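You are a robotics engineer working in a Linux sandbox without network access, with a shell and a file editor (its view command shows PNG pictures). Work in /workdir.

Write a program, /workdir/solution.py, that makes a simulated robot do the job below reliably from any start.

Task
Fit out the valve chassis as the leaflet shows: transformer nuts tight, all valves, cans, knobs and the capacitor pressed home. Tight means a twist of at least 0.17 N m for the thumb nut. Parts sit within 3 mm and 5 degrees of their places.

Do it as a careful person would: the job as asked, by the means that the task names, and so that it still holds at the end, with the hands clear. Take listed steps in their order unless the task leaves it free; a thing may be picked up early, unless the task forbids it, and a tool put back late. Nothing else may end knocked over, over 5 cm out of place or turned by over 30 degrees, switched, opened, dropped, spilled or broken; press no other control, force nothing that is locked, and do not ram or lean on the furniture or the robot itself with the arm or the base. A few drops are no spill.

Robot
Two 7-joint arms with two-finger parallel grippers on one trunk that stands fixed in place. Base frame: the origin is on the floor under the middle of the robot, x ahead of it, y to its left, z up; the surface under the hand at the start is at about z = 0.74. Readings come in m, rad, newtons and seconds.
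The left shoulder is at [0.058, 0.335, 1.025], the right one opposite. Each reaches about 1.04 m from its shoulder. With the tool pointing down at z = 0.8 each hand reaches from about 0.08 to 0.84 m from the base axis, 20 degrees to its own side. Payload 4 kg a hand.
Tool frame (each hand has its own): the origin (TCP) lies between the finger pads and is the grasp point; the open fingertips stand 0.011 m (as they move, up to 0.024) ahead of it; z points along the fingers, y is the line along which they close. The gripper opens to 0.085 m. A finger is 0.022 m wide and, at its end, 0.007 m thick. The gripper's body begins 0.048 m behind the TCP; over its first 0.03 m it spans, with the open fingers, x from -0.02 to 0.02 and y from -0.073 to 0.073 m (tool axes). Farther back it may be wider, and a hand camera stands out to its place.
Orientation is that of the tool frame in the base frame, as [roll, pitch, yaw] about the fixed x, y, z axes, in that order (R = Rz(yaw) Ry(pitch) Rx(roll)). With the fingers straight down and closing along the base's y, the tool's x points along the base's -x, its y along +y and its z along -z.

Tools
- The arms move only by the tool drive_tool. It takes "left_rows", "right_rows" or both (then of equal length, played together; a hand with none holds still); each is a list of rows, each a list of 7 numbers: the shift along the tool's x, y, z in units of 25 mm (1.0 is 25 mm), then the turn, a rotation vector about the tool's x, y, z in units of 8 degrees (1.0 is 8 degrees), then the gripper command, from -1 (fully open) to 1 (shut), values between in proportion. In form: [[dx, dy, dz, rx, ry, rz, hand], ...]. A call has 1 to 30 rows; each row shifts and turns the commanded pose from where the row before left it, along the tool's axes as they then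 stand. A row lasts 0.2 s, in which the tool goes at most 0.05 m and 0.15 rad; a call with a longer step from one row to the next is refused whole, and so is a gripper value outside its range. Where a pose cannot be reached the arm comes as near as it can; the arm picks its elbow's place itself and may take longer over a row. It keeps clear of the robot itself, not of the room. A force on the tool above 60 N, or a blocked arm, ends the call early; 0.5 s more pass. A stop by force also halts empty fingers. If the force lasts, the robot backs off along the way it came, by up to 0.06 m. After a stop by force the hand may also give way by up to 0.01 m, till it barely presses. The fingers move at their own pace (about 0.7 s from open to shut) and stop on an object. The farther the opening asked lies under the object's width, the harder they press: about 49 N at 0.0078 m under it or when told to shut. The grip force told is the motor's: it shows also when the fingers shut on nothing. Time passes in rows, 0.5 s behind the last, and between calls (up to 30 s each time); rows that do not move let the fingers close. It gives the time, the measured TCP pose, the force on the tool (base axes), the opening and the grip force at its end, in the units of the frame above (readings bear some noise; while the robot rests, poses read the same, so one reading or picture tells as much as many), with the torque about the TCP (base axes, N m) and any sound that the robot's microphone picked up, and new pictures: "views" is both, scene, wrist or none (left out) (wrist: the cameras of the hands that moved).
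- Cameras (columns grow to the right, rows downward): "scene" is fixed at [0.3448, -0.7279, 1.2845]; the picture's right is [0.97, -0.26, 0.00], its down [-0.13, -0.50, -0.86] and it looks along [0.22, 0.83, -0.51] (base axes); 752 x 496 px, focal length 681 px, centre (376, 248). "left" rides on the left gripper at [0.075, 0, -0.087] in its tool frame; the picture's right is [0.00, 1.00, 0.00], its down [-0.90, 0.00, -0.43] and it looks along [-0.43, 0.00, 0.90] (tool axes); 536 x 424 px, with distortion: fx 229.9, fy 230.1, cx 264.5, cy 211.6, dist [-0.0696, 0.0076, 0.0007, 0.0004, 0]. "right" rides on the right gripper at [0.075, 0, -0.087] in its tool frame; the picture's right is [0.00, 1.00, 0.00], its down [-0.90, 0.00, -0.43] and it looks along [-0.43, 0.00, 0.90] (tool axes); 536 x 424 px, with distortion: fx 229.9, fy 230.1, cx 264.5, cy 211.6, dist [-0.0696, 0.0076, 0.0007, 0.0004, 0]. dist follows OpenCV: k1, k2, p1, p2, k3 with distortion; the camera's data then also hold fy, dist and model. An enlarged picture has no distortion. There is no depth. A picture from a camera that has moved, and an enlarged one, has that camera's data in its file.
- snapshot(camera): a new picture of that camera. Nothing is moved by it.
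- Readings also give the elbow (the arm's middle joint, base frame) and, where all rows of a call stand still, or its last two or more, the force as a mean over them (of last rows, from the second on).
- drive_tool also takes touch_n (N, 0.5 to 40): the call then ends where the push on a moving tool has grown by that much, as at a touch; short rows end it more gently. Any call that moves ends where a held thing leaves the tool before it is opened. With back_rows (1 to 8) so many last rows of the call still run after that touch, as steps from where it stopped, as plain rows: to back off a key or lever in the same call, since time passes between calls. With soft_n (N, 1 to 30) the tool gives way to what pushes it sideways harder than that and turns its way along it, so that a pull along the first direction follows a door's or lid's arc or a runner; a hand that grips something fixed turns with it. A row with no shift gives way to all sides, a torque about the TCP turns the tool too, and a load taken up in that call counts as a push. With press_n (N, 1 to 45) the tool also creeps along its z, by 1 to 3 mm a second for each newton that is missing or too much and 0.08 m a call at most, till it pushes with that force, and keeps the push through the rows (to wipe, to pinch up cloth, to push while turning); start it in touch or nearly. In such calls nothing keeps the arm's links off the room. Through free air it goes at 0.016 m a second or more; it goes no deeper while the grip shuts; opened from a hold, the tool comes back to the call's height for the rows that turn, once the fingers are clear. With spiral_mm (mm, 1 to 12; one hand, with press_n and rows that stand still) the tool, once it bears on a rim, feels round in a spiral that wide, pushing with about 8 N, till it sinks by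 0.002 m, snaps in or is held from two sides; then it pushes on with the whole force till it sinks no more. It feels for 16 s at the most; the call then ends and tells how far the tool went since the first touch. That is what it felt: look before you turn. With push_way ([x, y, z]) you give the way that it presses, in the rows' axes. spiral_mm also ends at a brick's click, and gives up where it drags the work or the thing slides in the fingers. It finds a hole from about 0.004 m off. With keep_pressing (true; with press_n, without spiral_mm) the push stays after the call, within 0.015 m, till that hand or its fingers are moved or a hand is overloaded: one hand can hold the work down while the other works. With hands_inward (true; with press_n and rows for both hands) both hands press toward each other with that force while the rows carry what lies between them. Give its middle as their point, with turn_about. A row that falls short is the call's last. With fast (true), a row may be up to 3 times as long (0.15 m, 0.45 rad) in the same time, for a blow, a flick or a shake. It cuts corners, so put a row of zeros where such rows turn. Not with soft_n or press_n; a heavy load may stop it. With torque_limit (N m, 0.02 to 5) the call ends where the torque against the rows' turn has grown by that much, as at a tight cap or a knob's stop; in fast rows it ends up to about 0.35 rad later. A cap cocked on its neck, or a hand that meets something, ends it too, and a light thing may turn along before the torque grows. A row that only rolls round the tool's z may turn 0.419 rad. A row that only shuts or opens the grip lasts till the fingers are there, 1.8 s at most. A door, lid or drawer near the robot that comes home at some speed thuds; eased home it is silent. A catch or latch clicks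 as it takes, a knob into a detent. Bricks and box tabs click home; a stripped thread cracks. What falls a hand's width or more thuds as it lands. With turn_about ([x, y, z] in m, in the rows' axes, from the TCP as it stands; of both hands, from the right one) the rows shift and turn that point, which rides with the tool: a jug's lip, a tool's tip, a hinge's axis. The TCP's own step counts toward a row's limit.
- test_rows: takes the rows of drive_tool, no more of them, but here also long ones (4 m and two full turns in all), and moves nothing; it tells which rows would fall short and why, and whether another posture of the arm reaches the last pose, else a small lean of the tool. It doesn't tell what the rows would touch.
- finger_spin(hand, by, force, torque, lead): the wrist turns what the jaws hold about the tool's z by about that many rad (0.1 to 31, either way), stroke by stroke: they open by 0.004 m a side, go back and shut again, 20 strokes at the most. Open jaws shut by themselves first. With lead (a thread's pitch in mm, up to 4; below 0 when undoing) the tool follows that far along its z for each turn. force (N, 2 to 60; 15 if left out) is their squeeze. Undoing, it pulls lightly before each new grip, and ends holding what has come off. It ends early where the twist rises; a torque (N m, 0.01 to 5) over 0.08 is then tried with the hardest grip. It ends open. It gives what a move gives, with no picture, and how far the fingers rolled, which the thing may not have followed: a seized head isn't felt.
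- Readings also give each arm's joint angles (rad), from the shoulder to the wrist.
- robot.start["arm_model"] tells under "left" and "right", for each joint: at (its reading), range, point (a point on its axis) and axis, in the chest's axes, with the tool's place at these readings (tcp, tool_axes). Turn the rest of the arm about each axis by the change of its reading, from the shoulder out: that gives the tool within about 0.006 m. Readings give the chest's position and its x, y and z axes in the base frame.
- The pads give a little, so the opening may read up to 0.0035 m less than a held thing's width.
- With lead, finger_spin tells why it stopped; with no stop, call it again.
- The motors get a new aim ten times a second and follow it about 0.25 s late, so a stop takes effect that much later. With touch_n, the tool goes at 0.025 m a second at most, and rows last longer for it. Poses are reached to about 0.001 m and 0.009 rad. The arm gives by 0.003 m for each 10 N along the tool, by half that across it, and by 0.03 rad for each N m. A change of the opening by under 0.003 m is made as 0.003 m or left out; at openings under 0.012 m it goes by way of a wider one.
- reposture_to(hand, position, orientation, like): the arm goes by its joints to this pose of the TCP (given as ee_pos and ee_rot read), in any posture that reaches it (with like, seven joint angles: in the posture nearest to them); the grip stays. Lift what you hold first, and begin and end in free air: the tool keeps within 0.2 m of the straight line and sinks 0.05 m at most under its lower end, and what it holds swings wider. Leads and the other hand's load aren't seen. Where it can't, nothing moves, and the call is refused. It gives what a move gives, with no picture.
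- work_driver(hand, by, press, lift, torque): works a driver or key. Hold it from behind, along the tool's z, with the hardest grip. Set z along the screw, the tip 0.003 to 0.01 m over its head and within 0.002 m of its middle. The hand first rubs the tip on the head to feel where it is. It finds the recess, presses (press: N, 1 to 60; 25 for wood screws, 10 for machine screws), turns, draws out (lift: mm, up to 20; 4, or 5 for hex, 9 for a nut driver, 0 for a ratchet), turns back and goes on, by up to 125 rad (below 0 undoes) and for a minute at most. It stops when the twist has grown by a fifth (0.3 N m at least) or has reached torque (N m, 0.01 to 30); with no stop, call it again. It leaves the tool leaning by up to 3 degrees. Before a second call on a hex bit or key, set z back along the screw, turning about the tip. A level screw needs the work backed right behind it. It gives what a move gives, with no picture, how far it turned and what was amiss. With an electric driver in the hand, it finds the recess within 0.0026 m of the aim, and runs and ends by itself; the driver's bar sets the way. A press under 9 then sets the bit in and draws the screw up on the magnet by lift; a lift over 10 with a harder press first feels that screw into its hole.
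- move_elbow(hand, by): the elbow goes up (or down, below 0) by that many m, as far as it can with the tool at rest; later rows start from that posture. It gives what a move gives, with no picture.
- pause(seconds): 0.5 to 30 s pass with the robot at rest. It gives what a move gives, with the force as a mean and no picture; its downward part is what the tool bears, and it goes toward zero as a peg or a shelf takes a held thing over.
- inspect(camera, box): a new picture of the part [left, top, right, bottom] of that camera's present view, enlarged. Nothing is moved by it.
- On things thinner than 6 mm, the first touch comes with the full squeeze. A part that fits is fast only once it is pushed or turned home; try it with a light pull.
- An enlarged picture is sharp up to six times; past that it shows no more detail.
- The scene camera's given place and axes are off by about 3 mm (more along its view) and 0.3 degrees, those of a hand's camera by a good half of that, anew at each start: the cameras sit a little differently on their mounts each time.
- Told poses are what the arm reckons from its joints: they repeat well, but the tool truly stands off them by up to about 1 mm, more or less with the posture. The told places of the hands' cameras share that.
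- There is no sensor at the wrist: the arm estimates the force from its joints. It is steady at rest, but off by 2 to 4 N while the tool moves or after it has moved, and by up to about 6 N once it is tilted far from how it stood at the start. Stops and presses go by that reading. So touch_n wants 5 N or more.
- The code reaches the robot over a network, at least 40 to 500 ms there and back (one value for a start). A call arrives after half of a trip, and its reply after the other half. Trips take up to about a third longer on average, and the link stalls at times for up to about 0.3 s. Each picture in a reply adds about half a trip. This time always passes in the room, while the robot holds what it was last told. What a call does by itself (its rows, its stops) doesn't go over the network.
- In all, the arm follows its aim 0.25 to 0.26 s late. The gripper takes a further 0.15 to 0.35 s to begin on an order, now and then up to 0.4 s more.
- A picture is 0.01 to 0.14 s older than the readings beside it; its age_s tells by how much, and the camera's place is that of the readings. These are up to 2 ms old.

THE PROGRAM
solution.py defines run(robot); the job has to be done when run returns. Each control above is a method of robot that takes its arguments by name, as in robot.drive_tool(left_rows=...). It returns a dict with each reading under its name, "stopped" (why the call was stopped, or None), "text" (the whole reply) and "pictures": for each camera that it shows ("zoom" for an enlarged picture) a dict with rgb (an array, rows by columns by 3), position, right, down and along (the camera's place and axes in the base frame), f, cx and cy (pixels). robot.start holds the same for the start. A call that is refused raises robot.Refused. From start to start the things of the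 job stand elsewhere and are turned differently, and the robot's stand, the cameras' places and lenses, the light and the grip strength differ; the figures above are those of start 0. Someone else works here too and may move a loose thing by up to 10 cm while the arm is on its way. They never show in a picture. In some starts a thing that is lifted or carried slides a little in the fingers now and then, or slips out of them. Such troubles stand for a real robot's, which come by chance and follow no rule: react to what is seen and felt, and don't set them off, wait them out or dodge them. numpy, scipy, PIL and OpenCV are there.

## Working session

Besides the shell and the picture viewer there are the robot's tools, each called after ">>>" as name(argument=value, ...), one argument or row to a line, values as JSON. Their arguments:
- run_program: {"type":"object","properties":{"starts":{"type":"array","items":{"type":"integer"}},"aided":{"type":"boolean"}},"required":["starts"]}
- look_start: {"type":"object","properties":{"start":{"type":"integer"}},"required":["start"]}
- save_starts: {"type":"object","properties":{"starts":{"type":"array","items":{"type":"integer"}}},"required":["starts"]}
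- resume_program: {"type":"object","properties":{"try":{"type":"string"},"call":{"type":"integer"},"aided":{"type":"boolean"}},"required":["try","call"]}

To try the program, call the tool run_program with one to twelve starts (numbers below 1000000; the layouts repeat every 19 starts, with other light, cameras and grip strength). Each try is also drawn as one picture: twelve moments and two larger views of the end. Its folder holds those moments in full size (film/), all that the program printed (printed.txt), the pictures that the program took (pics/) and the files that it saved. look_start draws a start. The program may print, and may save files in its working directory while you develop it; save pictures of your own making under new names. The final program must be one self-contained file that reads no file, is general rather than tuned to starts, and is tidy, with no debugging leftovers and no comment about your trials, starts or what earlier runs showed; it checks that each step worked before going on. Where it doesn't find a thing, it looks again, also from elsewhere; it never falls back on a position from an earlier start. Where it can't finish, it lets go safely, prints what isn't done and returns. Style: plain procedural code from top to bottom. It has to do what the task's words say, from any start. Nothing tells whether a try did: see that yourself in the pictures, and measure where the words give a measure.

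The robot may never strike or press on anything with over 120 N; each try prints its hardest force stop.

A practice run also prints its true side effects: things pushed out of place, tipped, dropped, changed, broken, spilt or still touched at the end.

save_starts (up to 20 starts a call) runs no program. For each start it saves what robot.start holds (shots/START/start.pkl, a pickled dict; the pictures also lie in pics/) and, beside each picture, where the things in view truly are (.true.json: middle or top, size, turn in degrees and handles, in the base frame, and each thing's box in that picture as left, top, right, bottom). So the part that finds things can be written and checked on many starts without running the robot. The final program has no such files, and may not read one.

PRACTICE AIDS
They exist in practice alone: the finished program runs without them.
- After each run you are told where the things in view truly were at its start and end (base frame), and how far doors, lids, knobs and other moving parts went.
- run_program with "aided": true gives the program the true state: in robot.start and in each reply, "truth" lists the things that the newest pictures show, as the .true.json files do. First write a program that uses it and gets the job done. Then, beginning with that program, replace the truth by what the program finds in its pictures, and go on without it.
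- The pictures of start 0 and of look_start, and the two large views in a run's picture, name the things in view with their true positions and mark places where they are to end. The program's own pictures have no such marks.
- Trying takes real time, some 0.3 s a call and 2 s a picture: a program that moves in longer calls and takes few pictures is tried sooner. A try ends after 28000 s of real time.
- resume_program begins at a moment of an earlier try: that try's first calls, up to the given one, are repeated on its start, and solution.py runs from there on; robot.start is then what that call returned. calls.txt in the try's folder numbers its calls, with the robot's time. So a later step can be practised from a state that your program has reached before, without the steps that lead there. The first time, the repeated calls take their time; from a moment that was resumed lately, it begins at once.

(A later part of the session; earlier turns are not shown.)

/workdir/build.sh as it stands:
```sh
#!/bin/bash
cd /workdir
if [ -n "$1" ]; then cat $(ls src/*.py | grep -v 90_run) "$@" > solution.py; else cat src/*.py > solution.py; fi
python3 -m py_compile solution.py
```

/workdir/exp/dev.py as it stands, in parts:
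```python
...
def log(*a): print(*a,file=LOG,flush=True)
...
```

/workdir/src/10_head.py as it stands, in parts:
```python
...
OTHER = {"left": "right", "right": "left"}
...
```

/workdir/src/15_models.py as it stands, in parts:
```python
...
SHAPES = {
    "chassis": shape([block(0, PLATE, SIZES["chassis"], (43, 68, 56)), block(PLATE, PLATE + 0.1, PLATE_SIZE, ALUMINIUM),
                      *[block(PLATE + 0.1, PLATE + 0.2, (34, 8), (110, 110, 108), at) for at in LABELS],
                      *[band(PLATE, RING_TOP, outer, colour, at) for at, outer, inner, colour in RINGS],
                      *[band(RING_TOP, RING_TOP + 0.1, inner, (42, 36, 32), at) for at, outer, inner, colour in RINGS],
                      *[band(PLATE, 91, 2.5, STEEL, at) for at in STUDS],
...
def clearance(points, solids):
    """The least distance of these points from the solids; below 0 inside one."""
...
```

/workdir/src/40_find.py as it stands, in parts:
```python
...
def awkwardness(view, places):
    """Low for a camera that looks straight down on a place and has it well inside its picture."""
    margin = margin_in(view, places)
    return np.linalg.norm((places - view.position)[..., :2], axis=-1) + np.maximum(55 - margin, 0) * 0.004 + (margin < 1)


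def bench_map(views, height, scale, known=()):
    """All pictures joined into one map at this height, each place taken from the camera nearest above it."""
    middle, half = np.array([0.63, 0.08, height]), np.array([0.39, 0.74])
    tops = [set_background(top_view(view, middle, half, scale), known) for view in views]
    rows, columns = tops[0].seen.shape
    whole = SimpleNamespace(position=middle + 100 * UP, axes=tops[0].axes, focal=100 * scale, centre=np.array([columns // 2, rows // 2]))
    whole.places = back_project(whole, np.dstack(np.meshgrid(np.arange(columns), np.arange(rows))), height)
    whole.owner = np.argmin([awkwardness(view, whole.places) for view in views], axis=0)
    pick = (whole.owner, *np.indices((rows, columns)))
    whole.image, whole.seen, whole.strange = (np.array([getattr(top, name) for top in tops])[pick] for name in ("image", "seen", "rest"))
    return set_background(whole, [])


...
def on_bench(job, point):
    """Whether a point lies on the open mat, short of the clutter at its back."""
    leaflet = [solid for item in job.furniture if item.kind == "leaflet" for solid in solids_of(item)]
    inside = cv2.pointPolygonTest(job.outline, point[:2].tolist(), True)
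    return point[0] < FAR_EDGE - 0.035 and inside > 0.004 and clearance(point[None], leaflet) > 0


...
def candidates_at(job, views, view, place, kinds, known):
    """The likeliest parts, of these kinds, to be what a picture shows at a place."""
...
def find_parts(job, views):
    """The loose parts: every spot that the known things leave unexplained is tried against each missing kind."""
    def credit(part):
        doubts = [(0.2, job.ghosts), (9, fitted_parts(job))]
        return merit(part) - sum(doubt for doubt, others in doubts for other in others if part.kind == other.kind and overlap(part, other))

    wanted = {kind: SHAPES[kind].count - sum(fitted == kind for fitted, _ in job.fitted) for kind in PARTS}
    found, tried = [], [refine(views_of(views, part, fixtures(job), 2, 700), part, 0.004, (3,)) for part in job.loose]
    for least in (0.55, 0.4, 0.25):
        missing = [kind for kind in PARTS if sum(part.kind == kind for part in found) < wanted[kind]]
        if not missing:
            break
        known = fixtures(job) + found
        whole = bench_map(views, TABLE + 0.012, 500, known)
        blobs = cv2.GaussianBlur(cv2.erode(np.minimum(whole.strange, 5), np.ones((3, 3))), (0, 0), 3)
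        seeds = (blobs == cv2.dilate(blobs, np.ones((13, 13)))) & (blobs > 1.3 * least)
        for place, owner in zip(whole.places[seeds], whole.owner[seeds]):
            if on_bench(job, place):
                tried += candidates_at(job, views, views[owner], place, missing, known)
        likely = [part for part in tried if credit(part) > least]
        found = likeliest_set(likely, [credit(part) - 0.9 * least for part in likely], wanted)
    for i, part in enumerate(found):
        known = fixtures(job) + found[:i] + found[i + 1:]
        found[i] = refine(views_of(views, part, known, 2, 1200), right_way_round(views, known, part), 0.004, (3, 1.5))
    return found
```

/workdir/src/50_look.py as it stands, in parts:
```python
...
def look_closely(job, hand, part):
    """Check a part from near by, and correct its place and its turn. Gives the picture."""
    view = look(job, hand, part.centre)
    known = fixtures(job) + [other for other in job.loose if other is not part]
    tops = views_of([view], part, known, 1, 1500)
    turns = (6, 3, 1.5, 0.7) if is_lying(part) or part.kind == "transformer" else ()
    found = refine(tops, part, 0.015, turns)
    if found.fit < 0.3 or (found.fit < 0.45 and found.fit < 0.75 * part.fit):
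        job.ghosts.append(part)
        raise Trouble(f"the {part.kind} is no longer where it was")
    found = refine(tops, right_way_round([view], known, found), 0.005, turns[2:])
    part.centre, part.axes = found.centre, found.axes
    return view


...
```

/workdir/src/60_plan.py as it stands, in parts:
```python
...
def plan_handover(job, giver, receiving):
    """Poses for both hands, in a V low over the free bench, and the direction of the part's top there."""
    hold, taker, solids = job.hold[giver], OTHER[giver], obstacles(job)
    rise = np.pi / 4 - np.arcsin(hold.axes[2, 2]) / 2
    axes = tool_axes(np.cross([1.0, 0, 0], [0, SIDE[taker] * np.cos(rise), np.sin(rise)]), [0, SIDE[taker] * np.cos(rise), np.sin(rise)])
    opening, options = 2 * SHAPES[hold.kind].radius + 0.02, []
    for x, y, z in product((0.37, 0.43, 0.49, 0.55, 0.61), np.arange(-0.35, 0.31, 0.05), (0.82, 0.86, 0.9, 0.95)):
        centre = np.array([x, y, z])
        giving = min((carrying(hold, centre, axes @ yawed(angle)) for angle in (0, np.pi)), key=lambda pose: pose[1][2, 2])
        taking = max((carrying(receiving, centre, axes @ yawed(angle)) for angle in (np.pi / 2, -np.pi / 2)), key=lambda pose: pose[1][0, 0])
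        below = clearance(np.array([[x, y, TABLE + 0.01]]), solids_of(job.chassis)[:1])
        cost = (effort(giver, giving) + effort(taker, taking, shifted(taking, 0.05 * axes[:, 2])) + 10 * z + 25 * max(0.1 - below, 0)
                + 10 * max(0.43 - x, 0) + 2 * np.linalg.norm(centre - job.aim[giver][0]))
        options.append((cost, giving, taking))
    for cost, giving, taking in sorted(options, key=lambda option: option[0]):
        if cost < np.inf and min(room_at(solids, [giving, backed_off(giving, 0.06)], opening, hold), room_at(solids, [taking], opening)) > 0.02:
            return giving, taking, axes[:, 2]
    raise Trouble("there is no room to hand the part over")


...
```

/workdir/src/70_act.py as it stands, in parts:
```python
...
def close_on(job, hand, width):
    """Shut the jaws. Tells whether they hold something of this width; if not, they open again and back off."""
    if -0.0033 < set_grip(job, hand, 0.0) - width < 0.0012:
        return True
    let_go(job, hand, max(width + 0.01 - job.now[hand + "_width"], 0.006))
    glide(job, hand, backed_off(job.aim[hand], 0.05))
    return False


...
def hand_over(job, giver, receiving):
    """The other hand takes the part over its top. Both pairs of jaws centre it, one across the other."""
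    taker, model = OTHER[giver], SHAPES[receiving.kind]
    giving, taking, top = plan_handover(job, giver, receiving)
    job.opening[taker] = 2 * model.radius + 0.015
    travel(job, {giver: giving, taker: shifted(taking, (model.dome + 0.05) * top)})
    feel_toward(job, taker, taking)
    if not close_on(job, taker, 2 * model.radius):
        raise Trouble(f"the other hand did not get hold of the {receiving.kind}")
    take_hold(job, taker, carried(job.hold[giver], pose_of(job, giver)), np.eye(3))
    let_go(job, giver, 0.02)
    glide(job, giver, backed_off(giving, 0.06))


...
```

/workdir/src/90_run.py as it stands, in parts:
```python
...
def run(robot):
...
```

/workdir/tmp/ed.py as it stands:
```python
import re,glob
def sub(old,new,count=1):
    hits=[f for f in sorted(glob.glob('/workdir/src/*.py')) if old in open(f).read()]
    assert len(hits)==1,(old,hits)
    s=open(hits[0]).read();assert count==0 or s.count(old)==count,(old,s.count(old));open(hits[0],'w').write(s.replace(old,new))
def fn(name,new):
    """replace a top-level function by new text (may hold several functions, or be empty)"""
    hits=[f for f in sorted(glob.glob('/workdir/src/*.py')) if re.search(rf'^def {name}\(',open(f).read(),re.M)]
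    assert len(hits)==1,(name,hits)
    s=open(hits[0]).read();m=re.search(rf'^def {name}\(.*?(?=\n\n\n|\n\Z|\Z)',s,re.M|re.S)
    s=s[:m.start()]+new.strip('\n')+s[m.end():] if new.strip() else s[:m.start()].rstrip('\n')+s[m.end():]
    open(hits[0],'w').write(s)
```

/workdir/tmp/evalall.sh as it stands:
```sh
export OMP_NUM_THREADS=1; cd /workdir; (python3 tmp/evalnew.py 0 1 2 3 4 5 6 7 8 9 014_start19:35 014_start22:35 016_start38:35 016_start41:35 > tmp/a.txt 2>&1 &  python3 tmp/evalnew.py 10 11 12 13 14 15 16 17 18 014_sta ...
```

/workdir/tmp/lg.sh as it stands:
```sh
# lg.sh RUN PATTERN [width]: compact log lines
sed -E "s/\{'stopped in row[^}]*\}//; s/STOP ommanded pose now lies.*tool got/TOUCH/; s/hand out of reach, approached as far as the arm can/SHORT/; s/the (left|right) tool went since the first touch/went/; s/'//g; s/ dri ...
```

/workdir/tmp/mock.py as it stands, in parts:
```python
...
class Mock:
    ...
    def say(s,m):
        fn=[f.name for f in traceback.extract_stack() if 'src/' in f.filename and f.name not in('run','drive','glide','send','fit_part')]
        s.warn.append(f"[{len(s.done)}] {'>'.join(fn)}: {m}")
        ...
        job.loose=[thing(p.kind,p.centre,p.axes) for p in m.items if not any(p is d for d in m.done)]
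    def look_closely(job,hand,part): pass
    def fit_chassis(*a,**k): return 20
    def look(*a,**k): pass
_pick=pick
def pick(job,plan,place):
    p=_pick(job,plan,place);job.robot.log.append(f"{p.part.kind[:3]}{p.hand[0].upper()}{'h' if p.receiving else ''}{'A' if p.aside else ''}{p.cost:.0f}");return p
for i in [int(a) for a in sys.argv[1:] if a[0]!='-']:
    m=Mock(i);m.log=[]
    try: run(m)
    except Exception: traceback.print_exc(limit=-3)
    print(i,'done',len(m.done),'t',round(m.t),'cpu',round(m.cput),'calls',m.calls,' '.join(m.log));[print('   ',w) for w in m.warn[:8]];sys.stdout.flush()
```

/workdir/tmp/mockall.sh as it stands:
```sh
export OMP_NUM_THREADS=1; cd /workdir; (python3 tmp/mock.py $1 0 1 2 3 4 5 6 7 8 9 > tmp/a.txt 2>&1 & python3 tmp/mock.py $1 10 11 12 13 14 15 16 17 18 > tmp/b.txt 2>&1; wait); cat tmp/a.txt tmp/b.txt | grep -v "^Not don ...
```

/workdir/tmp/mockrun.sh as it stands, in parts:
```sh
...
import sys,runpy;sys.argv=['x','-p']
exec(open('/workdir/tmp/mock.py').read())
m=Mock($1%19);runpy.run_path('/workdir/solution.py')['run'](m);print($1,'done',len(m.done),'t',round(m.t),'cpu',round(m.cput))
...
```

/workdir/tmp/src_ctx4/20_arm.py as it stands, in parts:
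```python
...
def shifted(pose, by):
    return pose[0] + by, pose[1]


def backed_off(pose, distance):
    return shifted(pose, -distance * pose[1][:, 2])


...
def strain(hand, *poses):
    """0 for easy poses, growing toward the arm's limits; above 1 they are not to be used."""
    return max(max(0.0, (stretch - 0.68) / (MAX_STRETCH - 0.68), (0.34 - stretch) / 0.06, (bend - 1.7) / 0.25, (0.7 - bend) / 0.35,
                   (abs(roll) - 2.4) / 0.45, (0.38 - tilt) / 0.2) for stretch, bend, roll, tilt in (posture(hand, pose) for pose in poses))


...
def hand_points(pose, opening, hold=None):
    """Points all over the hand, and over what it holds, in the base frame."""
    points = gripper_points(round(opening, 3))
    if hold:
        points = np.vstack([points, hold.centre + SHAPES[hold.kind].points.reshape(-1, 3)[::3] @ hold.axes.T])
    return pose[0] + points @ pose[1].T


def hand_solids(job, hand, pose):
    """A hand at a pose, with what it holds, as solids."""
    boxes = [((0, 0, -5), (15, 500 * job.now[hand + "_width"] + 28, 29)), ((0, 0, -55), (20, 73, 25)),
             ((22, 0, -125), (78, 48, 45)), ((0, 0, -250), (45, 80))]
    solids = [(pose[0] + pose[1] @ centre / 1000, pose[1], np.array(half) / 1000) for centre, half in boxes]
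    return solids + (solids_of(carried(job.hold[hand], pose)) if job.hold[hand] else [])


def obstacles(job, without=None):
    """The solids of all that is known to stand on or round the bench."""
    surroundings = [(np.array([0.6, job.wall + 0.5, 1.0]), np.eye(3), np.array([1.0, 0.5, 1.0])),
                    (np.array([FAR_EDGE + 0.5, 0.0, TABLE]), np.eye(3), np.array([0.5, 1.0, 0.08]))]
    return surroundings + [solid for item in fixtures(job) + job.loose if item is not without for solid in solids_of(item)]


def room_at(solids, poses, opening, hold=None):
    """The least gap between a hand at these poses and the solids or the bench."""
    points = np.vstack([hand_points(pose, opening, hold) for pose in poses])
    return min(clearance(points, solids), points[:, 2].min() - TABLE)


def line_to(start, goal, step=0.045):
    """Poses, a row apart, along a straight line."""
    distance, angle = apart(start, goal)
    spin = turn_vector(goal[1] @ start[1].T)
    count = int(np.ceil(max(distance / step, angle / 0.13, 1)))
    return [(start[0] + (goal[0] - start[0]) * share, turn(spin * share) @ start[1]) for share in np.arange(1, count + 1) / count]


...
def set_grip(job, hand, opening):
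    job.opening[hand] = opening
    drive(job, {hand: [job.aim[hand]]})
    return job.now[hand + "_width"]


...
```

View /workdir/tmp/m.png

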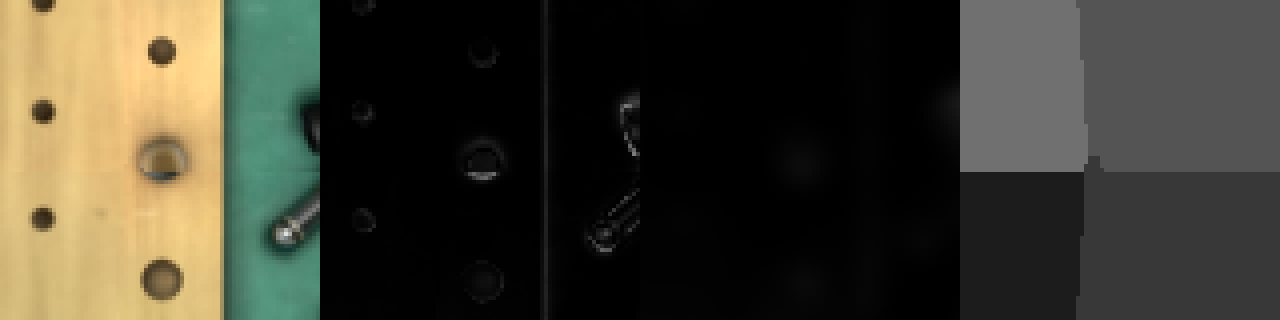

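```bash
cd /workdir && cat > /tmp/e.py <<'EOF'
exec(open('/workdir/tmp/ed.py').read())
sub('''    whole.owner = np.argmin([awkwardness(view, whole.places) for view in views], axis=0)
    pick = (whole.owner, *np.indices((rows, columns)))
    whole.image, whole.seen, whole.strange = (np.array([getattr(top, name) for top in tops])[pick] for name in ("image", "seen", "rest"))
''','''    awkward = np.array([awkwardness(view, whole.places) for view in views])
    nearest = (awkward.argmin(0), *np.indices((rows, columns)))
    whole.image, whole.seen = np.array([top.image for top in tops])[nearest], np.array([top.seen for top in tops])[nearest]
    unexplained = np.array([top.rest for top in tops]) * (awkward < awkward.min(0) + 0.05)
    whole.strange, whole.witness = unexplained.max(0), unexplained.argmax(0)
''')
sub('''    """All pictures joined into one map at this height, each place taken from the camera nearest above it."""''','''    """All pictures joined into one map at this height, each place taken from the camera nearest above it.

    It also tells how strange a place looks, beside the known things, to any camera near by, and to which."""''')
sub('''        for place, owner in zip(whole.places[seeds], whole.owner[seeds]):
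            if on_bench(job, place):
                tried += candidates_at(job, views, views[owner], place, missing, known)''','''        for place, witness in zip(whole.places[seeds], whole.witness[seeds]):
            if on_bench(job, place):
                tried += candidates_at(job, views, views[witness], place, missing, known)''')
EOF
python3 /tmp/e.py && ./build.sh && time bash tmp/evalall.sh | sed -E 's/ +r[0-9.]+ r[0-9.]+ rev//' | grep -vE "N18 *$"
```

```text
15 t18 N18  | small valve [ 0.68 -0.14  0.75] -> small valve d4 a5 f0.42 
17 t18 N18  | large valve [ 0.48 -0.38  0.76] -> large valve d7 a4 f0.63 
real	4m24.844s
user	8m8.787s
sys	0m20.298s
```

```bash
cd /workdir
python3 - <<'EOF'
s=open('/workdir/tmp/mock.py').read()
s=s.replace("    def look_closely(job,hand,part): pass\n","""    def look_closely(job,hand,part):
        q=min(job.robot.items,key=lambda q:np.linalg.norm(q.centre-part.centre));part.centre=q.centre.copy()
        if strain(hand,job.aim[hand])>1.001: job.robot.say('strained look')
        return q
    def base_shows(q,can):
        ok=q.axes[:,2]@can.axes[:,2]>0
        if not ok: can.centre=can.centre-can.axes[:,2]*.0065*(SHAPES[can.kind].pins>0)
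        return ok
""")
s=s.replace("m.warn[:8]","m.warn[:4]")
open('/workdir/tmp/mock.py','w').write(s)
EOF
echo '{"all":{}}' > exp/cfg.json; ./build.sh src/90_run.py exp/dev.py; time bash tmp/mockall.sh | cut -c1-150
```

```text
0 done 18 t 698 cpu 42 calls 308 talRh9 smaRA14
1 done 18 t 708 cpu 46 calls 313 nutLA13
2 done 18 t 715 cpu 58 calls 310 smaLh6 scrRh6 scrRA13
3 done 18 t 755 cpu 70 calls 320 capLA15 talRh6 talRh8 smaRA13
Setback: the tall valve does not find its socket.
4 done 18 t 766 cpu 31 calls 348 talRA17 smaRh6 smaLh8
    [7] install>withdraw: {'left load': -0.01}
5 done 18 t 703 cpu 37 calls 306 larRh6 talLh7 scrRh7 coiLh8
    [8] install>withdraw: {'hands': 0.004}
6 done 18 t 692 cpu 43 calls 307 scrRh7 coiLA16
    [14] hand_over>travel: {'right hand': -0.0004}
7 done 18 t 724 cpu 49 calls 320 scrRA13 coiLA16
8 done 18 t 749 cpu 46 calls 328 talRh7 smaRA14 smaRA15 coiLA14
9 done 18 t 669 cpu 35 calls 297 smaRh7 scrRh6
    [11] hand_over>travel: {'left hand': -0.0002}
10 done 18 t 685 cpu 32 calls 303 larRh10 scrLh6 coiLA14
11 done 18 t 691 cpu 37 calls 300
12 done 18 t 696 cpu 28 calls 310 capLh8 smaRh7 coiLh8 coiLA14
13 done 18 t 730 cpu 41 calls 320 talRh6 smaRA13 scrRA14
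Setback: the small valve does not find its socket.
14 done 18 t 783 cpu 36 calls 359 larRA14 talRA13 smaRA18
    [10] install>withdraw: {'left load': -0.01}
Setback: the small valve does not find its socket.
15 done 18 t 829 cpu 59 calls 371 nutLA13 nutLA13 talLh10 smaRA17 scrRA17 coiLh6
    [10] install>withdraw: {'left load': -0.01}
16 done 18 t 743 cpu 37 calls 326 nutLA13 talRh9 talLh11 smaLh7 smaRh7 scrRA14 coiLh7
Setback: the small valve does not find its socket.
17 done 18 t 812 cpu 43 calls 363 traL6 capLh6 talLA16 smaRh6 smaRA19
    [10] install>withdraw: {'left load': -0.01}
18 done 18 t 700 cpu 36 calls 312 nutLA13 smaRh8 smaRA17
real	8m23.915s
user	14m44.407s
sys	0m3.936s
```

```bash
cd /workdir && cat > /tmp/e.py <<'EOF'
exec(open('/workdir/tmp/ed.py').read())
sub("set_grip(job, hand, 0.0) - width < 0.0012:","set_grip(job, hand, 0.0) - width < 0.06 * width:")
sub("turns = (6, 3, 1.5, 0.7) if","turns = (9, 5, 3, 1.5, 0.7) if")
sub("0.005, turns[2:])","0.005, turns[3:])")
EOF
python3 /tmp/e.py; sed -i 's/part.centre=q.centre.copy()/part.centre=q.centre.copy();part.axes=q.axes.copy() if q.axes[:,2]@part.axes[:,2]>0 else flipped(q).axes/' tmp/mock.py
cat > tmp/t9.py <<'EOF'
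import sys
src=open('/workdir/tmp/mock.py').read().split("for i in [int(a)")[0];exec(src)
_route=route
def route(job,hand,goal,other):
    p=_route(job,hand,goal,other);st=job.aim[hand];so=obstacles(job)
    P=[q for a,b in zip([st]+p,p) for q in line_to(a,b,.02)]
    r=[room_at(so,[q],max(job.now[hand+'_width'],job.opening[hand]),job.hold[hand]) for q in P];k=int(np.argmin(r))
    if r[k]<.003:
        pts=hand_points(P[k],job.now[hand+'_width']);s=min(so,key=lambda s:clearance(pts,[s]))
        print(len(job.fitted),hand,'min',round(r[k],4),'at',k,'of',len(P),'start',st[0],st[1][:,2],'pos',P[k][0],'goal',goal[0],'solid',s[0],s[2],round(clearance(pts,[s]),4),'other',round(room_at(hand_solids(job,OTHER[hand],other),[goal],.04),3))
    return p
m=Mock(int(sys.argv[1]));m.log=[];run(m)
EOF
export OMP_NUM_THREADS=1; (python3 tmp/t9.py 6 & python3 tmp/t9.py 9; wait) | cut -c1-300 | head -20
```

```text
11 left min -0.0002 at 46 of 47 start [0.44 0.46 0.98] [-0.  0. -1.] pos [ 0.61   -0.1361  0.869 ] goal [ 0.61   -0.1361  0.869 ] solid [ 0.5932 -0.0219  0.824 ] [0.011  0.0365] -0.0002 other 0.029
14 right min -0.0004 at 50 of 51 start [ 0.44 -0.46  0.98] [ 0.  0. -1.] pos [0.61   0.1873 0.8681] goal [0.61   0.1873 0.8681] solid [0.5902 0.0728 0.824 ] [0.011  0.0365] -0.0004 other 0.029
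```

```bash
cd /workdir && cat > /tmp/e.py <<'EOF'
exec(open('/workdir/tmp/ed.py').read())
sub('''    """Poses for both hands, in a V low over the free bench, and the direction of the part's top there."""''','''    """Poses for both hands, in a V low over the free bench, and the pose from which the taking hand comes in."""''')
sub('''    opening, options = 2 * SHAPES[hold.kind].radius + 0.02, []
''','''    opening, beyond_top, options = 2 * SHAPES[hold.kind].radius + 0.02, (SHAPES[hold.kind].dome + 0.05) * axes[:, 2], []
''')
sub("shifted(taking, 0.05 * axes[:, 2])","shifted(taking, beyond_top)")
sub('''        if cost < np.inf and min(room_at(solids, [giving, backed_off(giving, 0.06)], opening, hold), room_at(solids, [taking], opening)) > 0.02:
            return giving, taking, axes[:, 2]
''','''        waiting = shifted(taking, beyond_top)
        if cost < np.inf and room_at(solids, [giving, backed_off(giving, 0.06), taking, waiting], opening) > 0.02:
            return giving, taking, waiting
''')
sub("    giving, taking, top = plan_handover","    giving, taking, waiting = plan_handover")
sub("taker: shifted(taking, (model.dome + 0.05) * top)})","taker: waiting})")
EOF
python3 /tmp/e.py; ./build.sh src/90_run.py exp/dev.py; export OMP_NUM_THREADS=1; (python3 tmp/mock.py 6 4 & python3 tmp/mock.py 9 17; wait) | sed -E 's/ [a-z]{3}[LR]h?[0-5]\b//g' | cut -c1-200; cat > tmp/sum.sh <<'EOF'
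# sum.sh RUNPREFIX: compact summary of harness logs
for d in /workdir/runs/$1_*; do echo "== $(basename $d)"; awk '/^=== STEP/{step=$3; if(n>1||hard)printf "[%s presses %d%s] ",last,n,hard?" HARD":""; n=0;hard=0;last=$3" "$4} /press>push/{n++} /press_harder/{hard=1} /^[0-9]+ [0-9]/{c=$1;t=$2} /TROUBLE/{printf "\n  step %s call %s t %s: %s\n",last,c,t,$0} /^END/{print "\n  "$0" sim "t} /Traceback|Error/{print}' $d/log.txt | grep -v '^$'; done
EOF
```

```text
9 done 18 t 671 cpu 36 calls 297 smaRh7 scrRh6
6 done 18 t 692 cpu 44 calls 307 scrRh7 coiLA16
4 done 18 t 696 cpu 31 calls 309 talRA17 smaRh6 smaLh8
17 done 18 t 737 cpu 42 calls 324 traL6 capLh6 talLA16 smaRh6 smaRA19
```

>>> run_program(
  starts=[52,53,55,56],
)

```text
start 52: the program ran to its end; ended at 1288 s after 500 calls; force stops 0; side effects: none; picture: runs/017_start52/film.png
truly, at the start (base frame, m): valve chassis middle [0.498, 0.107, 0.785], turned -6.0 degrees; mains transformer middle [0.477, 0.299, 0.758], turned -29.0 degrees; small valve middle [0.489, -0.059, 0.749], turned 159.0 degrees; small valve middle [0.607, -0.333, 0.749], turned 100.0 degrees; small valve middle [0.585, -0.022, 0.749], turned 64.0 degrees; tall valve middle [0.804, -0.168, 0.751], turned 87.0 degrees; tall valve middle [0.694, -0.323, 0.751], turned -87.0 degrees; tall valve middle [0.755, -0.209, 0.751], turned 13.0 degrees; large valve middle [0.798, -0.078, 0.755], turned 98.0 degrees; copper coil can middle [0.48, 0.533, 0.753], turned -143.0 degrees; copper coil can middle [0.743, 0.118, 0.753], turned 145.0 degrees; smoothing capacitor middle [0.473, 0.631, 0.755], turned 36.0 degrees; screening can middle [0.404, -0.071, 0.753], turned 169.0 degrees; screening can middle [0.699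, -0.123, 0.769], turned -98.0 degrees; screening can middle [0.747, -0.004, 0.753], turned -48.0 degrees; control knob middle [0.691, 0.565, 0.749], turned 99.0 degrees
truly, at the end (base frame, m): valve chassis middle [0.498, 0.107, 0.785], turned -6.0 degrees; mains transformer middle [0.394, 0.145, 0.804], turned 174.0 degrees; small valve middle [0.538, 0.101, 0.813], turned -89.0 degrees; small valve middle [0.458, 0.11, 0.813], turned -133.0 degrees; small valve middle [0.585, -0.022, 0.749], turned 64.0 degrees; tall valve middle [0.623, 0.146, 0.824], turned -89.0 degrees; tall valve middle [0.524, 0.157, 0.824], turned -89.0 degrees; tall valve middle [0.573, 0.152, 0.824], turned -89.0 degrees; large valve middle [0.466, 0.163, 0.832], turned -89.0 degrees; copper coil can middle [0.48, 0.533, 0.753], turned -143.0 degrees; copper coil can middle [0.743, 0.118, 0.753], turned 145.0 degrees; smoothing capacitor middle [0.385, 0.065, 0.82], turned -161.0 degrees; screening can middle [0.404, -0.071, 0.753], turned 169.0 degrees; screening can middle [0.699, -0.123, 0.769], turned -98.0 degrees; screening can middle [0.747, -0.004, 0.753], turned -48.0 degrees; control knob middle [0.691, 0.565, 0.749], turned 99.0 degrees
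Setback: the capacitor slipped out of the fingers.
Setback: the small valve is no longer where it was.
Setback: the small valve is no longer where it was.
Setback: the small valve is no longer where it was.
Setback: the small valve is no longer where it was.
Setback: the small valve is no longer where it was.
Setback: the small valve is no longer where it was.
Setback: there is no room for the fingers round the small valve.
Setback: there is no room for the fingers round the small valve.
Not done: small valve.
Not done: screening can.
Not done: screening can.
Not done: screening can.
Not done: coil can.
Not done: coil can.
Not done: knob.
Not done: knob.

start 53: the program ran to its end; ended at 1346 s after 493 calls; force stops 0; side effects: none; picture: runs/017_start53/film.png
truly, at the start (base frame, m): valve chassis middle [0.593, 0.096, 0.785], turned -90.0 degrees; mains transformer middle [0.719, 0.457, 0.758], turned -85.0 degrees; small valve middle [0.497, -0.141, 0.749], turned 179.0 degrees; small valve middle [0.638, -0.397, 0.749], turned -157.0 degrees; small valve middle [0.675, -0.144, 0.749], turned 168.0 degrees; tall valve middle [0.513, -0.261, 0.751], turned 175.0 degrees; tall valve middle [0.733, -0.103, 0.751], turned -63.0 degrees; tall valve middle [0.705, -0.372, 0.751], turned -47.0 degrees; large valve middle [0.342, -0.091, 0.755], turned -170.0 degrees; copper coil can middle [0.464, 0.505, 0.753], turned 133.0 degrees; copper coil can middle [0.485, 0.3, 0.753], turned -4.0 degrees; smoothing capacitor middle [0.655, 0.328, 0.755], turned 117.0 degrees; screening can middle [0.914, -0.147, 0.753], turned 131.0 degrees; screening can middle [0.812, -0.152, 0.769], turned -114.0 degrees; screening can middle [0.778,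 -0.225, 0.753], turned 87.0 degrees; control knob middle [0.74, 0.229, 0.749], turned 18.0 degrees
truly, at the end (base frame, m): valve chassis middle [0.593, 0.096, 0.785], turned -90.0 degrees; mains transformer middle [0.62, 0.204, 0.804], turned -90.0 degrees; small valve middle [0.591, 0.056, 0.813], turned -98.0 degrees; small valve middle [0.591, 0.136, 0.813], turned -82.0 degrees; small valve middle [0.675, -0.144, 0.749], turned 168.0 degrees; tall valve middle [0.644, -0.025, 0.824], turned 144.0 degrees; tall valve middle [0.644, 0.026, 0.824], turned -113.0 degrees; tall valve middle [0.645, 0.076, 0.824], turned -112.0 degrees; large valve middle [0.644, 0.134, 0.832], turned -82.0 degrees; copper coil can middle [0.464, 0.505, 0.753], turned 133.0 degrees; copper coil can middle [0.485, 0.3, 0.753], turned -4.0 degrees; smoothing capacitor middle [0.539, 0.204, 0.82], turned 137.0 degrees; screening can middle [0.914, -0.147, 0.753], turned 131.0 degrees; screening can middle [0.812, -0.152, 0.769], turned -114.0 degrees; screening can middle [0.778, -0.225, 0.753], turned 87.0 degrees; control knob middle [0.74, 0.229, 0.749], turned 18.0 degrees
Setback: the other hand did not get hold of the tall valve.
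Setback: the small valve is no longer where it was.
Setback: the small valve is no longer where it was.
Setback: the small valve is no longer where it was.
Setback: there is no room for the fingers round the small valve.
Setback: the small valve is no longer where it was.
Setback: the small valve is no longer where it was.
Setback: the small valve is no longer where it was.
Setback: the small valve is no longer where it was.
Not done: small valve.
Not done: screening can.
Not done: screening can.
Not done: screening can.
Not done: coil can.
Not done: coil can.
Not done: knob.
Not done: knob.

start 55: the program ran to its end; ended at 681 s after 294 calls; force stops 0; side effects: none; picture: runs/017_start55/film.png
truly, at the start (base frame, m): valve chassis middle [0.533, 0.15, 0.785], turned 179.0 degrees; mains transformer middle [0.856, 0.422, 0.758], turned -12.0 degrees; small valve middle [0.541, -0.247, 0.749], turned -14.0 degrees; small valve middle [0.749, -0.049, 0.749], turned 168.0 degrees; small valve middle [0.73, 0.023, 0.749], turned -48.0 degrees; tall valve middle [0.641, -0.023, 0.751], turned -22.0 degrees; tall valve middle [0.682, 0.041, 0.751], turned 124.0 degrees; tall valve middle [0.746, -0.159, 0.751], turned -88.0 degrees; large valve middle [0.477, -0.381, 0.755], turned -76.0 degrees; copper coil can middle [0.638, 0.296, 0.753], turned 44.0 degrees; copper coil can middle [0.732, 0.3, 0.753], turned 131.0 degrees; smoothing capacitor middle [0.614, 0.566, 0.755], turned 4.0 degrees; screening can middle [0.513, -0.008, 0.753], turned -26.0 degrees; screening can middle [0.419, -0.054, 0.753], turned 43.0 degrees; screening can middle [0.894, -0.235, 0.753], turned 158.0 degrees; control knob middle [0.427, 0.364, 0.749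], turned 162.0 degrees
truly, at the end (base frame, m): valve chassis middle [0.593, 0.329, 0.804], turned -143.0 degrees; mains transformer middle [0.693, 0.376, 0.826], turned -143.0 degrees; small valve middle [0.541, -0.247, 0.749], turned -14.0 degrees; small valve middle [0.749, -0.049, 0.749], turned 168.0 degrees; small valve middle [0.73, 0.023, 0.749], turned -48.0 degrees; tall valve middle [0.641, -0.023, 0.751], turned -22.0 degrees; tall valve middle [0.682, 0.041, 0.751], turned 124.0 degrees; tall valve middle [0.746, -0.159, 0.751], turned -88.0 degrees; large valve middle [0.477, -0.381, 0.755], turned -76.0 degrees; copper coil can middle [0.65, 0.327, 0.753], turned 133.0 degrees; copper coil can middle [0.737, 0.305, 0.753], turned 41.0 degrees; smoothing capacitor middle [0.614, 0.566, 0.755], turned 4.0 degrees; screening can middle [0.513, -0.008, 0.753], turned -26.0 degrees; screening can middle [0.419, -0.054, 0.753], turned 43.0 degrees; screening can middle [0.894, -0.235, 0.753], turned 158.0 degrees; control knob middle [0.427, 0.364, 0.749], turned 162.0 degrees
Setback: an arm was stopped on its way.
Setback: the transformer slipped out of the fingers.
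Setback: the nut slipped out of the fingers.
Setback: the nut did not run down its stud.
Setback: the nut slipped out of the fingers.
Setback: an arm was stopped on its way.
Setback: the nut slipped out of the fingers.
Setback: the chassis is not to be seen.
Setback: the chassis is not to be seen.
Setback: the chassis is not to be seen.
Not done: nut.
Not done: nut.
Not done: capacitor.
Not done: large valve.
Not done: tall valve.
Not done: tall valve.
Not done: tall valve.
Not done: small valve.
Not done: small valve.
Not done: small valve.
Not done: screening can.
Not done: screening can.
Not done: screening can.
Not done: coil can.
Not done: coil can.
Not done: knob.
Not done: knob.

start 56: the program ran to its end; ended at 1105 s after 410 calls; force stops 0; side effects: none; picture: runs/017_start56/film.png
truly, at the start (base frame, m): valve chassis middle [0.558, -0.012, 0.785], turned -1.0 degrees; mains transformer middle [0.662, 0.139, 0.758], turned -10.0 degrees; small valve middle [0.786, -0.412, 0.749], turned -64.0 degrees; small valve middle [0.853, -0.354, 0.749], turned 161.0 degrees; small valve middle [0.755, -0.36, 0.749], turned 134.0 degrees; tall valve middle [0.768, -0.028, 0.751], turned -118.0 degrees; tall valve middle [0.656, -0.482, 0.751], turned -77.0 degrees; tall valve middle [0.68, -0.335, 0.785], turned -90.0 degrees; large valve middle [0.484, -0.303, 0.755], turned 121.0 degrees; copper coil can middle [0.445, 0.136, 0.753], turned -153.0 degrees; copper coil can middle [0.746, 0.397, 0.753], turned 55.0 degrees; smoothing capacitor middle [0.785, 0.277, 0.755], turned -22.0 degrees; screening can middle [0.782, -0.313, 0.753], turned -168.0 degrees; screening can middle [0.671, -0.143, 0.753], turned -156.0 degrees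; screening can middle [0.785, -0.202, 0.753], turned -87.0 degrees; control knob middle [0.509, 0.368, 0.749], turned 64.0 degrees
truly, at the end (base frame, m): valve chassis middle [0.558, -0.012, 0.785], turned -1.0 degrees; mains transformer middle [0.451, 0.015, 0.804], turned 179.0 degrees; small valve middle [0.518, -0.013, 0.813], turned -129.0 degrees; small valve middle [0.677, -0.017, 0.813], turned -115.0 degrees; small valve middle [0.598, -0.015, 0.813], turned -99.0 degrees; tall valve middle [0.678, 0.037, 0.824], turned -103.0 degrees; tall valve middle [0.628, 0.038, 0.824], turned -99.0 degrees; tall valve middle [0.578, 0.039, 0.824], turned -72.0 degrees; large valve middle [0.52, 0.04, 0.832], turned -99.0 degrees; copper coil can middle [0.558, -0.014, 0.816], turned -61.0 degrees; copper coil can middle [0.638, -0.016, 0.816], turned 58.0 degrees; smoothing capacitor middle [0.449, -0.064, 0.82], turned 130.0 degrees; screening can middle [0.518, -0.013, 0.816], turned -150.0 degrees; screening can middle [0.598, -0.015, 0.816], turned -152.0 degrees; screening can middle [0.678, -0.017, 0.816], turned -124.0 degrees; control knob middle [0.656, -0.072, 0.799], turned 62.0 degrees
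```

```bash
cd /workdir
bash tmp/sum.sh 017 | cut -c1-200; bash tmp/lg.sh 017_start55 'STOP|TROUBLE|STEP|picked|home|heard|finge' 260 | head -60
```

```text
== 017_start52
  step 3 capacitor call 98 t 540.8: !!! TROUBLE the capacitor slipped out of the fingers
  step 10 small call 297 t 932.0: !!! TROUBLE the small valve is no longer where it was
  step 10 small call 326 t 981.0: !!! TROUBLE the small valve is no longer where it was
  step 10 small call 355 t 1028.1: !!! TROUBLE the small valve is no longer where it was
  step 10 small call 386 t 1090.6: !!! TROUBLE the small valve is no longer where it was
  step 10 small call 415 t 1144.5: !!! TROUBLE the small valve is no longer where it was
  step 10 small call 444 t 1199.1: !!! TROUBLE the small valve is no longer where it was
  step 10 small call 470 t 1223.9: !!! TROUBLE there is no room for the fingers round the small valve
  step 10 small call 497 t 1270.1: !!! TROUBLE there is no room for the fingers round the small valve
  END real 3657 sim 1287.9
== 017_start53
  step 6 tall call 179 t 702.1: !!! TROUBLE the other hand did not get hold of the tall valve
  step 10 small call 290 t 951.3: !!! TROUBLE the small valve is no longer where it was
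  step 10 small call 319 t 1006.8: !!! TROUBLE the small valve is no longer where it was
  step 10 small call 348 t 1063.0: !!! TROUBLE the small valve is no longer where it was
  step 10 small call 374 t 1092.9: !!! TROUBLE there is no room for the fingers round the small valve
  step 10 small call 404 t 1170.1: !!! TROUBLE the small valve is no longer where it was
  step 10 small call 433 t 1232.5: !!! TROUBLE the small valve is no longer where it was
  step 10 small call 462 t 1289.7: !!! TROUBLE the small valve is no longer where it was
  step 10 small call 491 t 1342.5: !!! TROUBLE the small valve is no longer where it was
  END real 3818 sim 1345.7
== 017_start55
  step 0 transformer call 42 t 90.2: !!! TROUBLE an arm was stopped on its way
  step 0 transformer call 43 t 93.4: !!! TROUBLE the transformer slipped out of the fingers
  step 1 nut call 92 t 178.7: !!! TROUBLE the nut slipped out of the fingers
  step 1 nut call 140 t 462.4: !!! TROUBLE the nut did not run down its stud
  step 1 nut call 175 t 517.2: !!! TROUBLE the nut slipped out of the fingers
  step 1 nut call 210 t 579.7: !!! TROUBLE an arm was stopped on its way
  step 1 nut call 211 t 582.8: !!! TROUBLE the nut slipped out of the fingers
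  step 1 nut call 237 t 609.5: !!! TROUBLE the chassis is not to be seen
  step 1 nut call 264 t 641.2: !!! TROUBLE the chassis is not to be seen
  step 1 nut call 291 t 672.8: !!! TROUBLE the chassis is not to be seen
  END real 1861 sim 681.0
== 017_start56
[5 tall presses 2] 
  END real 3389 sim 1105.2
=== STEP 0 transformer call 35 real 176
 picked left cost 6.1 way 3.6 aside False hold transformer [-0. -0. .0071] ax[.26 0. -.97] fit -1.00 recv None
42 9.2 travel 11 L [.8121 .4177 .778] F[.9, .5, -8.0] w.072 g59.0 STOP hand): the arm was blocked; the commanded pose is now the measured one {stops so far: 1, stopped in row 4 (left hand): the arm was blocked; the commanded pose is now the measured one}
!!! TROUBLE an arm was stopped on its way
43 93.4 free_hands>put_aside>travel 7 L [.7018 .391 .8027] F[-1.7, -.4, 4.9] w.0 g38.8 STOP e held thing left the tool; the commanded pose is now the measured one {stops so far: 1, stopped in row 7 (left hand): the held thing left the tool; the commanded pose 
!!! TROUBLE the transformer slipped out of the fingers
=== STEP 0 transformer call 71 real 354
 picked left cost 1.3 way 1.0 aside False hold transformer [0. 0. .0106] ax[0. 0. -1.] fit -1.00 recv None
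 home [.6406 .1232 .8157] chassis [.5329 .1502 .74] 179.27
83 165.1 seat_transformer>drop_over_stud>push 3 {press_n: 10, spiral_mm: 3} L [.6406 .1198 .8167] F[.4, -.2, -4.5] w.0519 g58.1 STOP or is held from two sides; the commanded pose is now the measured one {went: [.0001, -.0031, -.0451], stops so far: 1, stopped 
=== STEP 1 nut call 85 real 471
 picked left cost .6 way .0 aside False hold nut [0. 0. .0191] ax[0. 0. -1.] fit -1.00 recv None
92 178.7 travel 12 L [.6433 .3328 .8736] F[.6, .3, -.1] w.0 g42.3 STOP e held thing left the tool; the commanded pose is now the measured one {heard: thud, stops so far: 1, stopped in row 6 (left hand): the held thing left the tool; the commanded pose is now t
!!! TROUBLE the nut slipped out of the fingers
=== STEP 1 nut call 119 real 593
 picked left cost .6 way .0 aside False hold nut [0. 0. .0191] ax[0. 0. -1.] fit -1.00 recv None
 home [.6418 .1469 .8453] chassis [.5333 .1499 .74] 178.45
134 305.2 screw_on_nut finge 0 {by: 20, force: 15, torque: .25, lead: .8} L [.6412 .1469 .8537] F[.3, 1.1, .1] w.0351 g.0 {stops so far: 1, fingers rolled: 15.882, strokes: 6}
135 376.9 screw_on_nut finge 0 {by: 20, force: 15, torque: .25, lead: .8} L [.6409 .1475 .8526] F[.3, .8, .2] w.0351 g.1 {stops so far: 1, fingers rolled: 15.533, strokes: 6}
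136 425.6 screw_on_nut finge 0 {by: 20, force: 15, torque: .25, lead: .8} L [.6414 .1476 .8528] F[.9, -.4, .7] w.0349 g.1 STOP the twist at the wrist rose to the torque asked for {stops so far: 1, fingers rolled: 6.301, strokes: 5}
137 437.8 screw_on_nut finge 0 {by: 20, force: 15, torque: .25, lead: .8} L [.6415 .1474 .8529] F[.4, -.3, -.2] w.0349 g.1 STOP the twist at the wrist rose to the torque asked for {stops so far: 1, fingers rolled: .035, strokes: 2}
138 449.6 screw_on_nut finge 0 {by: 20, force: 15, torque: .25, lead: .8} L [.6415 .1474 .853] F[.0, -.1, -1.3] w.0349 g.1 STOP the twist at the wrist rose to the torque asked for {stops so far: 1, fingers rolled: .017, strokes: 2}
139 461.4 screw_on_nut finge 0 {by: 20, force: 15, torque: .25, lead: .8} L [.6416 .1473 .8531] F[.4, .1, -.5] w.0349 g.0 STOP the twist at the wrist rose to the torque asked for {stops so far: 1, fingers rolled: .017, strokes: 2}
!!! TROUBLE the nut did not run down its stud
=== STEP 1 nut call 168 real 1338
 picked left cost 2.1 way .0 aside False hold nut [0. 0. .0191] ax[0. 0. -1.] fit -1.00 recv None
175 517.2 travel 1 L [.6431 .1459 .8729] F[.3, -.6, .1] w.0 g47.4 STOP e held thing left the tool; the commanded pose is now the measured one {stops so far: 1, stopped in row 1 (left hand): the held thing left the tool; the commanded pose is now the measured o
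!!! TROUBLE the nut slipped out of the fingers
=== STEP 1 nut call 202 real 1496
 picked left cost 2.0 way .0 aside False hold nut [0. 0. .0191] ax[0. 0. -1.] fit -1.00 recv None
210 579.7 travel 2 L [.6418 .1491 .8553] F[4.6, -.9, -16.0] w.0248 g59.8 STOP hand): the arm was blocked; the commanded pose is now the measured one {stops so far: 2, stopped in row 2 (left hand): the arm was blocked; the commanded pose is now the measured one
!!! TROUBLE an arm was stopped on its way
211 582.8 free_hands>put_aside>travel 9 L [.6869 .3968 .8765] F[-1.6, -.9, 7.3] w.0 g45.0 STOP e held thing left the tool; the commanded pose is now the measured one {stops so far: 2, stopped in row 9 (left hand): the held thing left the tool; the commanded po
!!! TROUBLE the nut slipped out of the fingers
!!! TROUBLE the chassis is not to be seen
!!! TROUBLE the chassis is not to be seen
!!! TROUBLE the chassis is not to be seen
```

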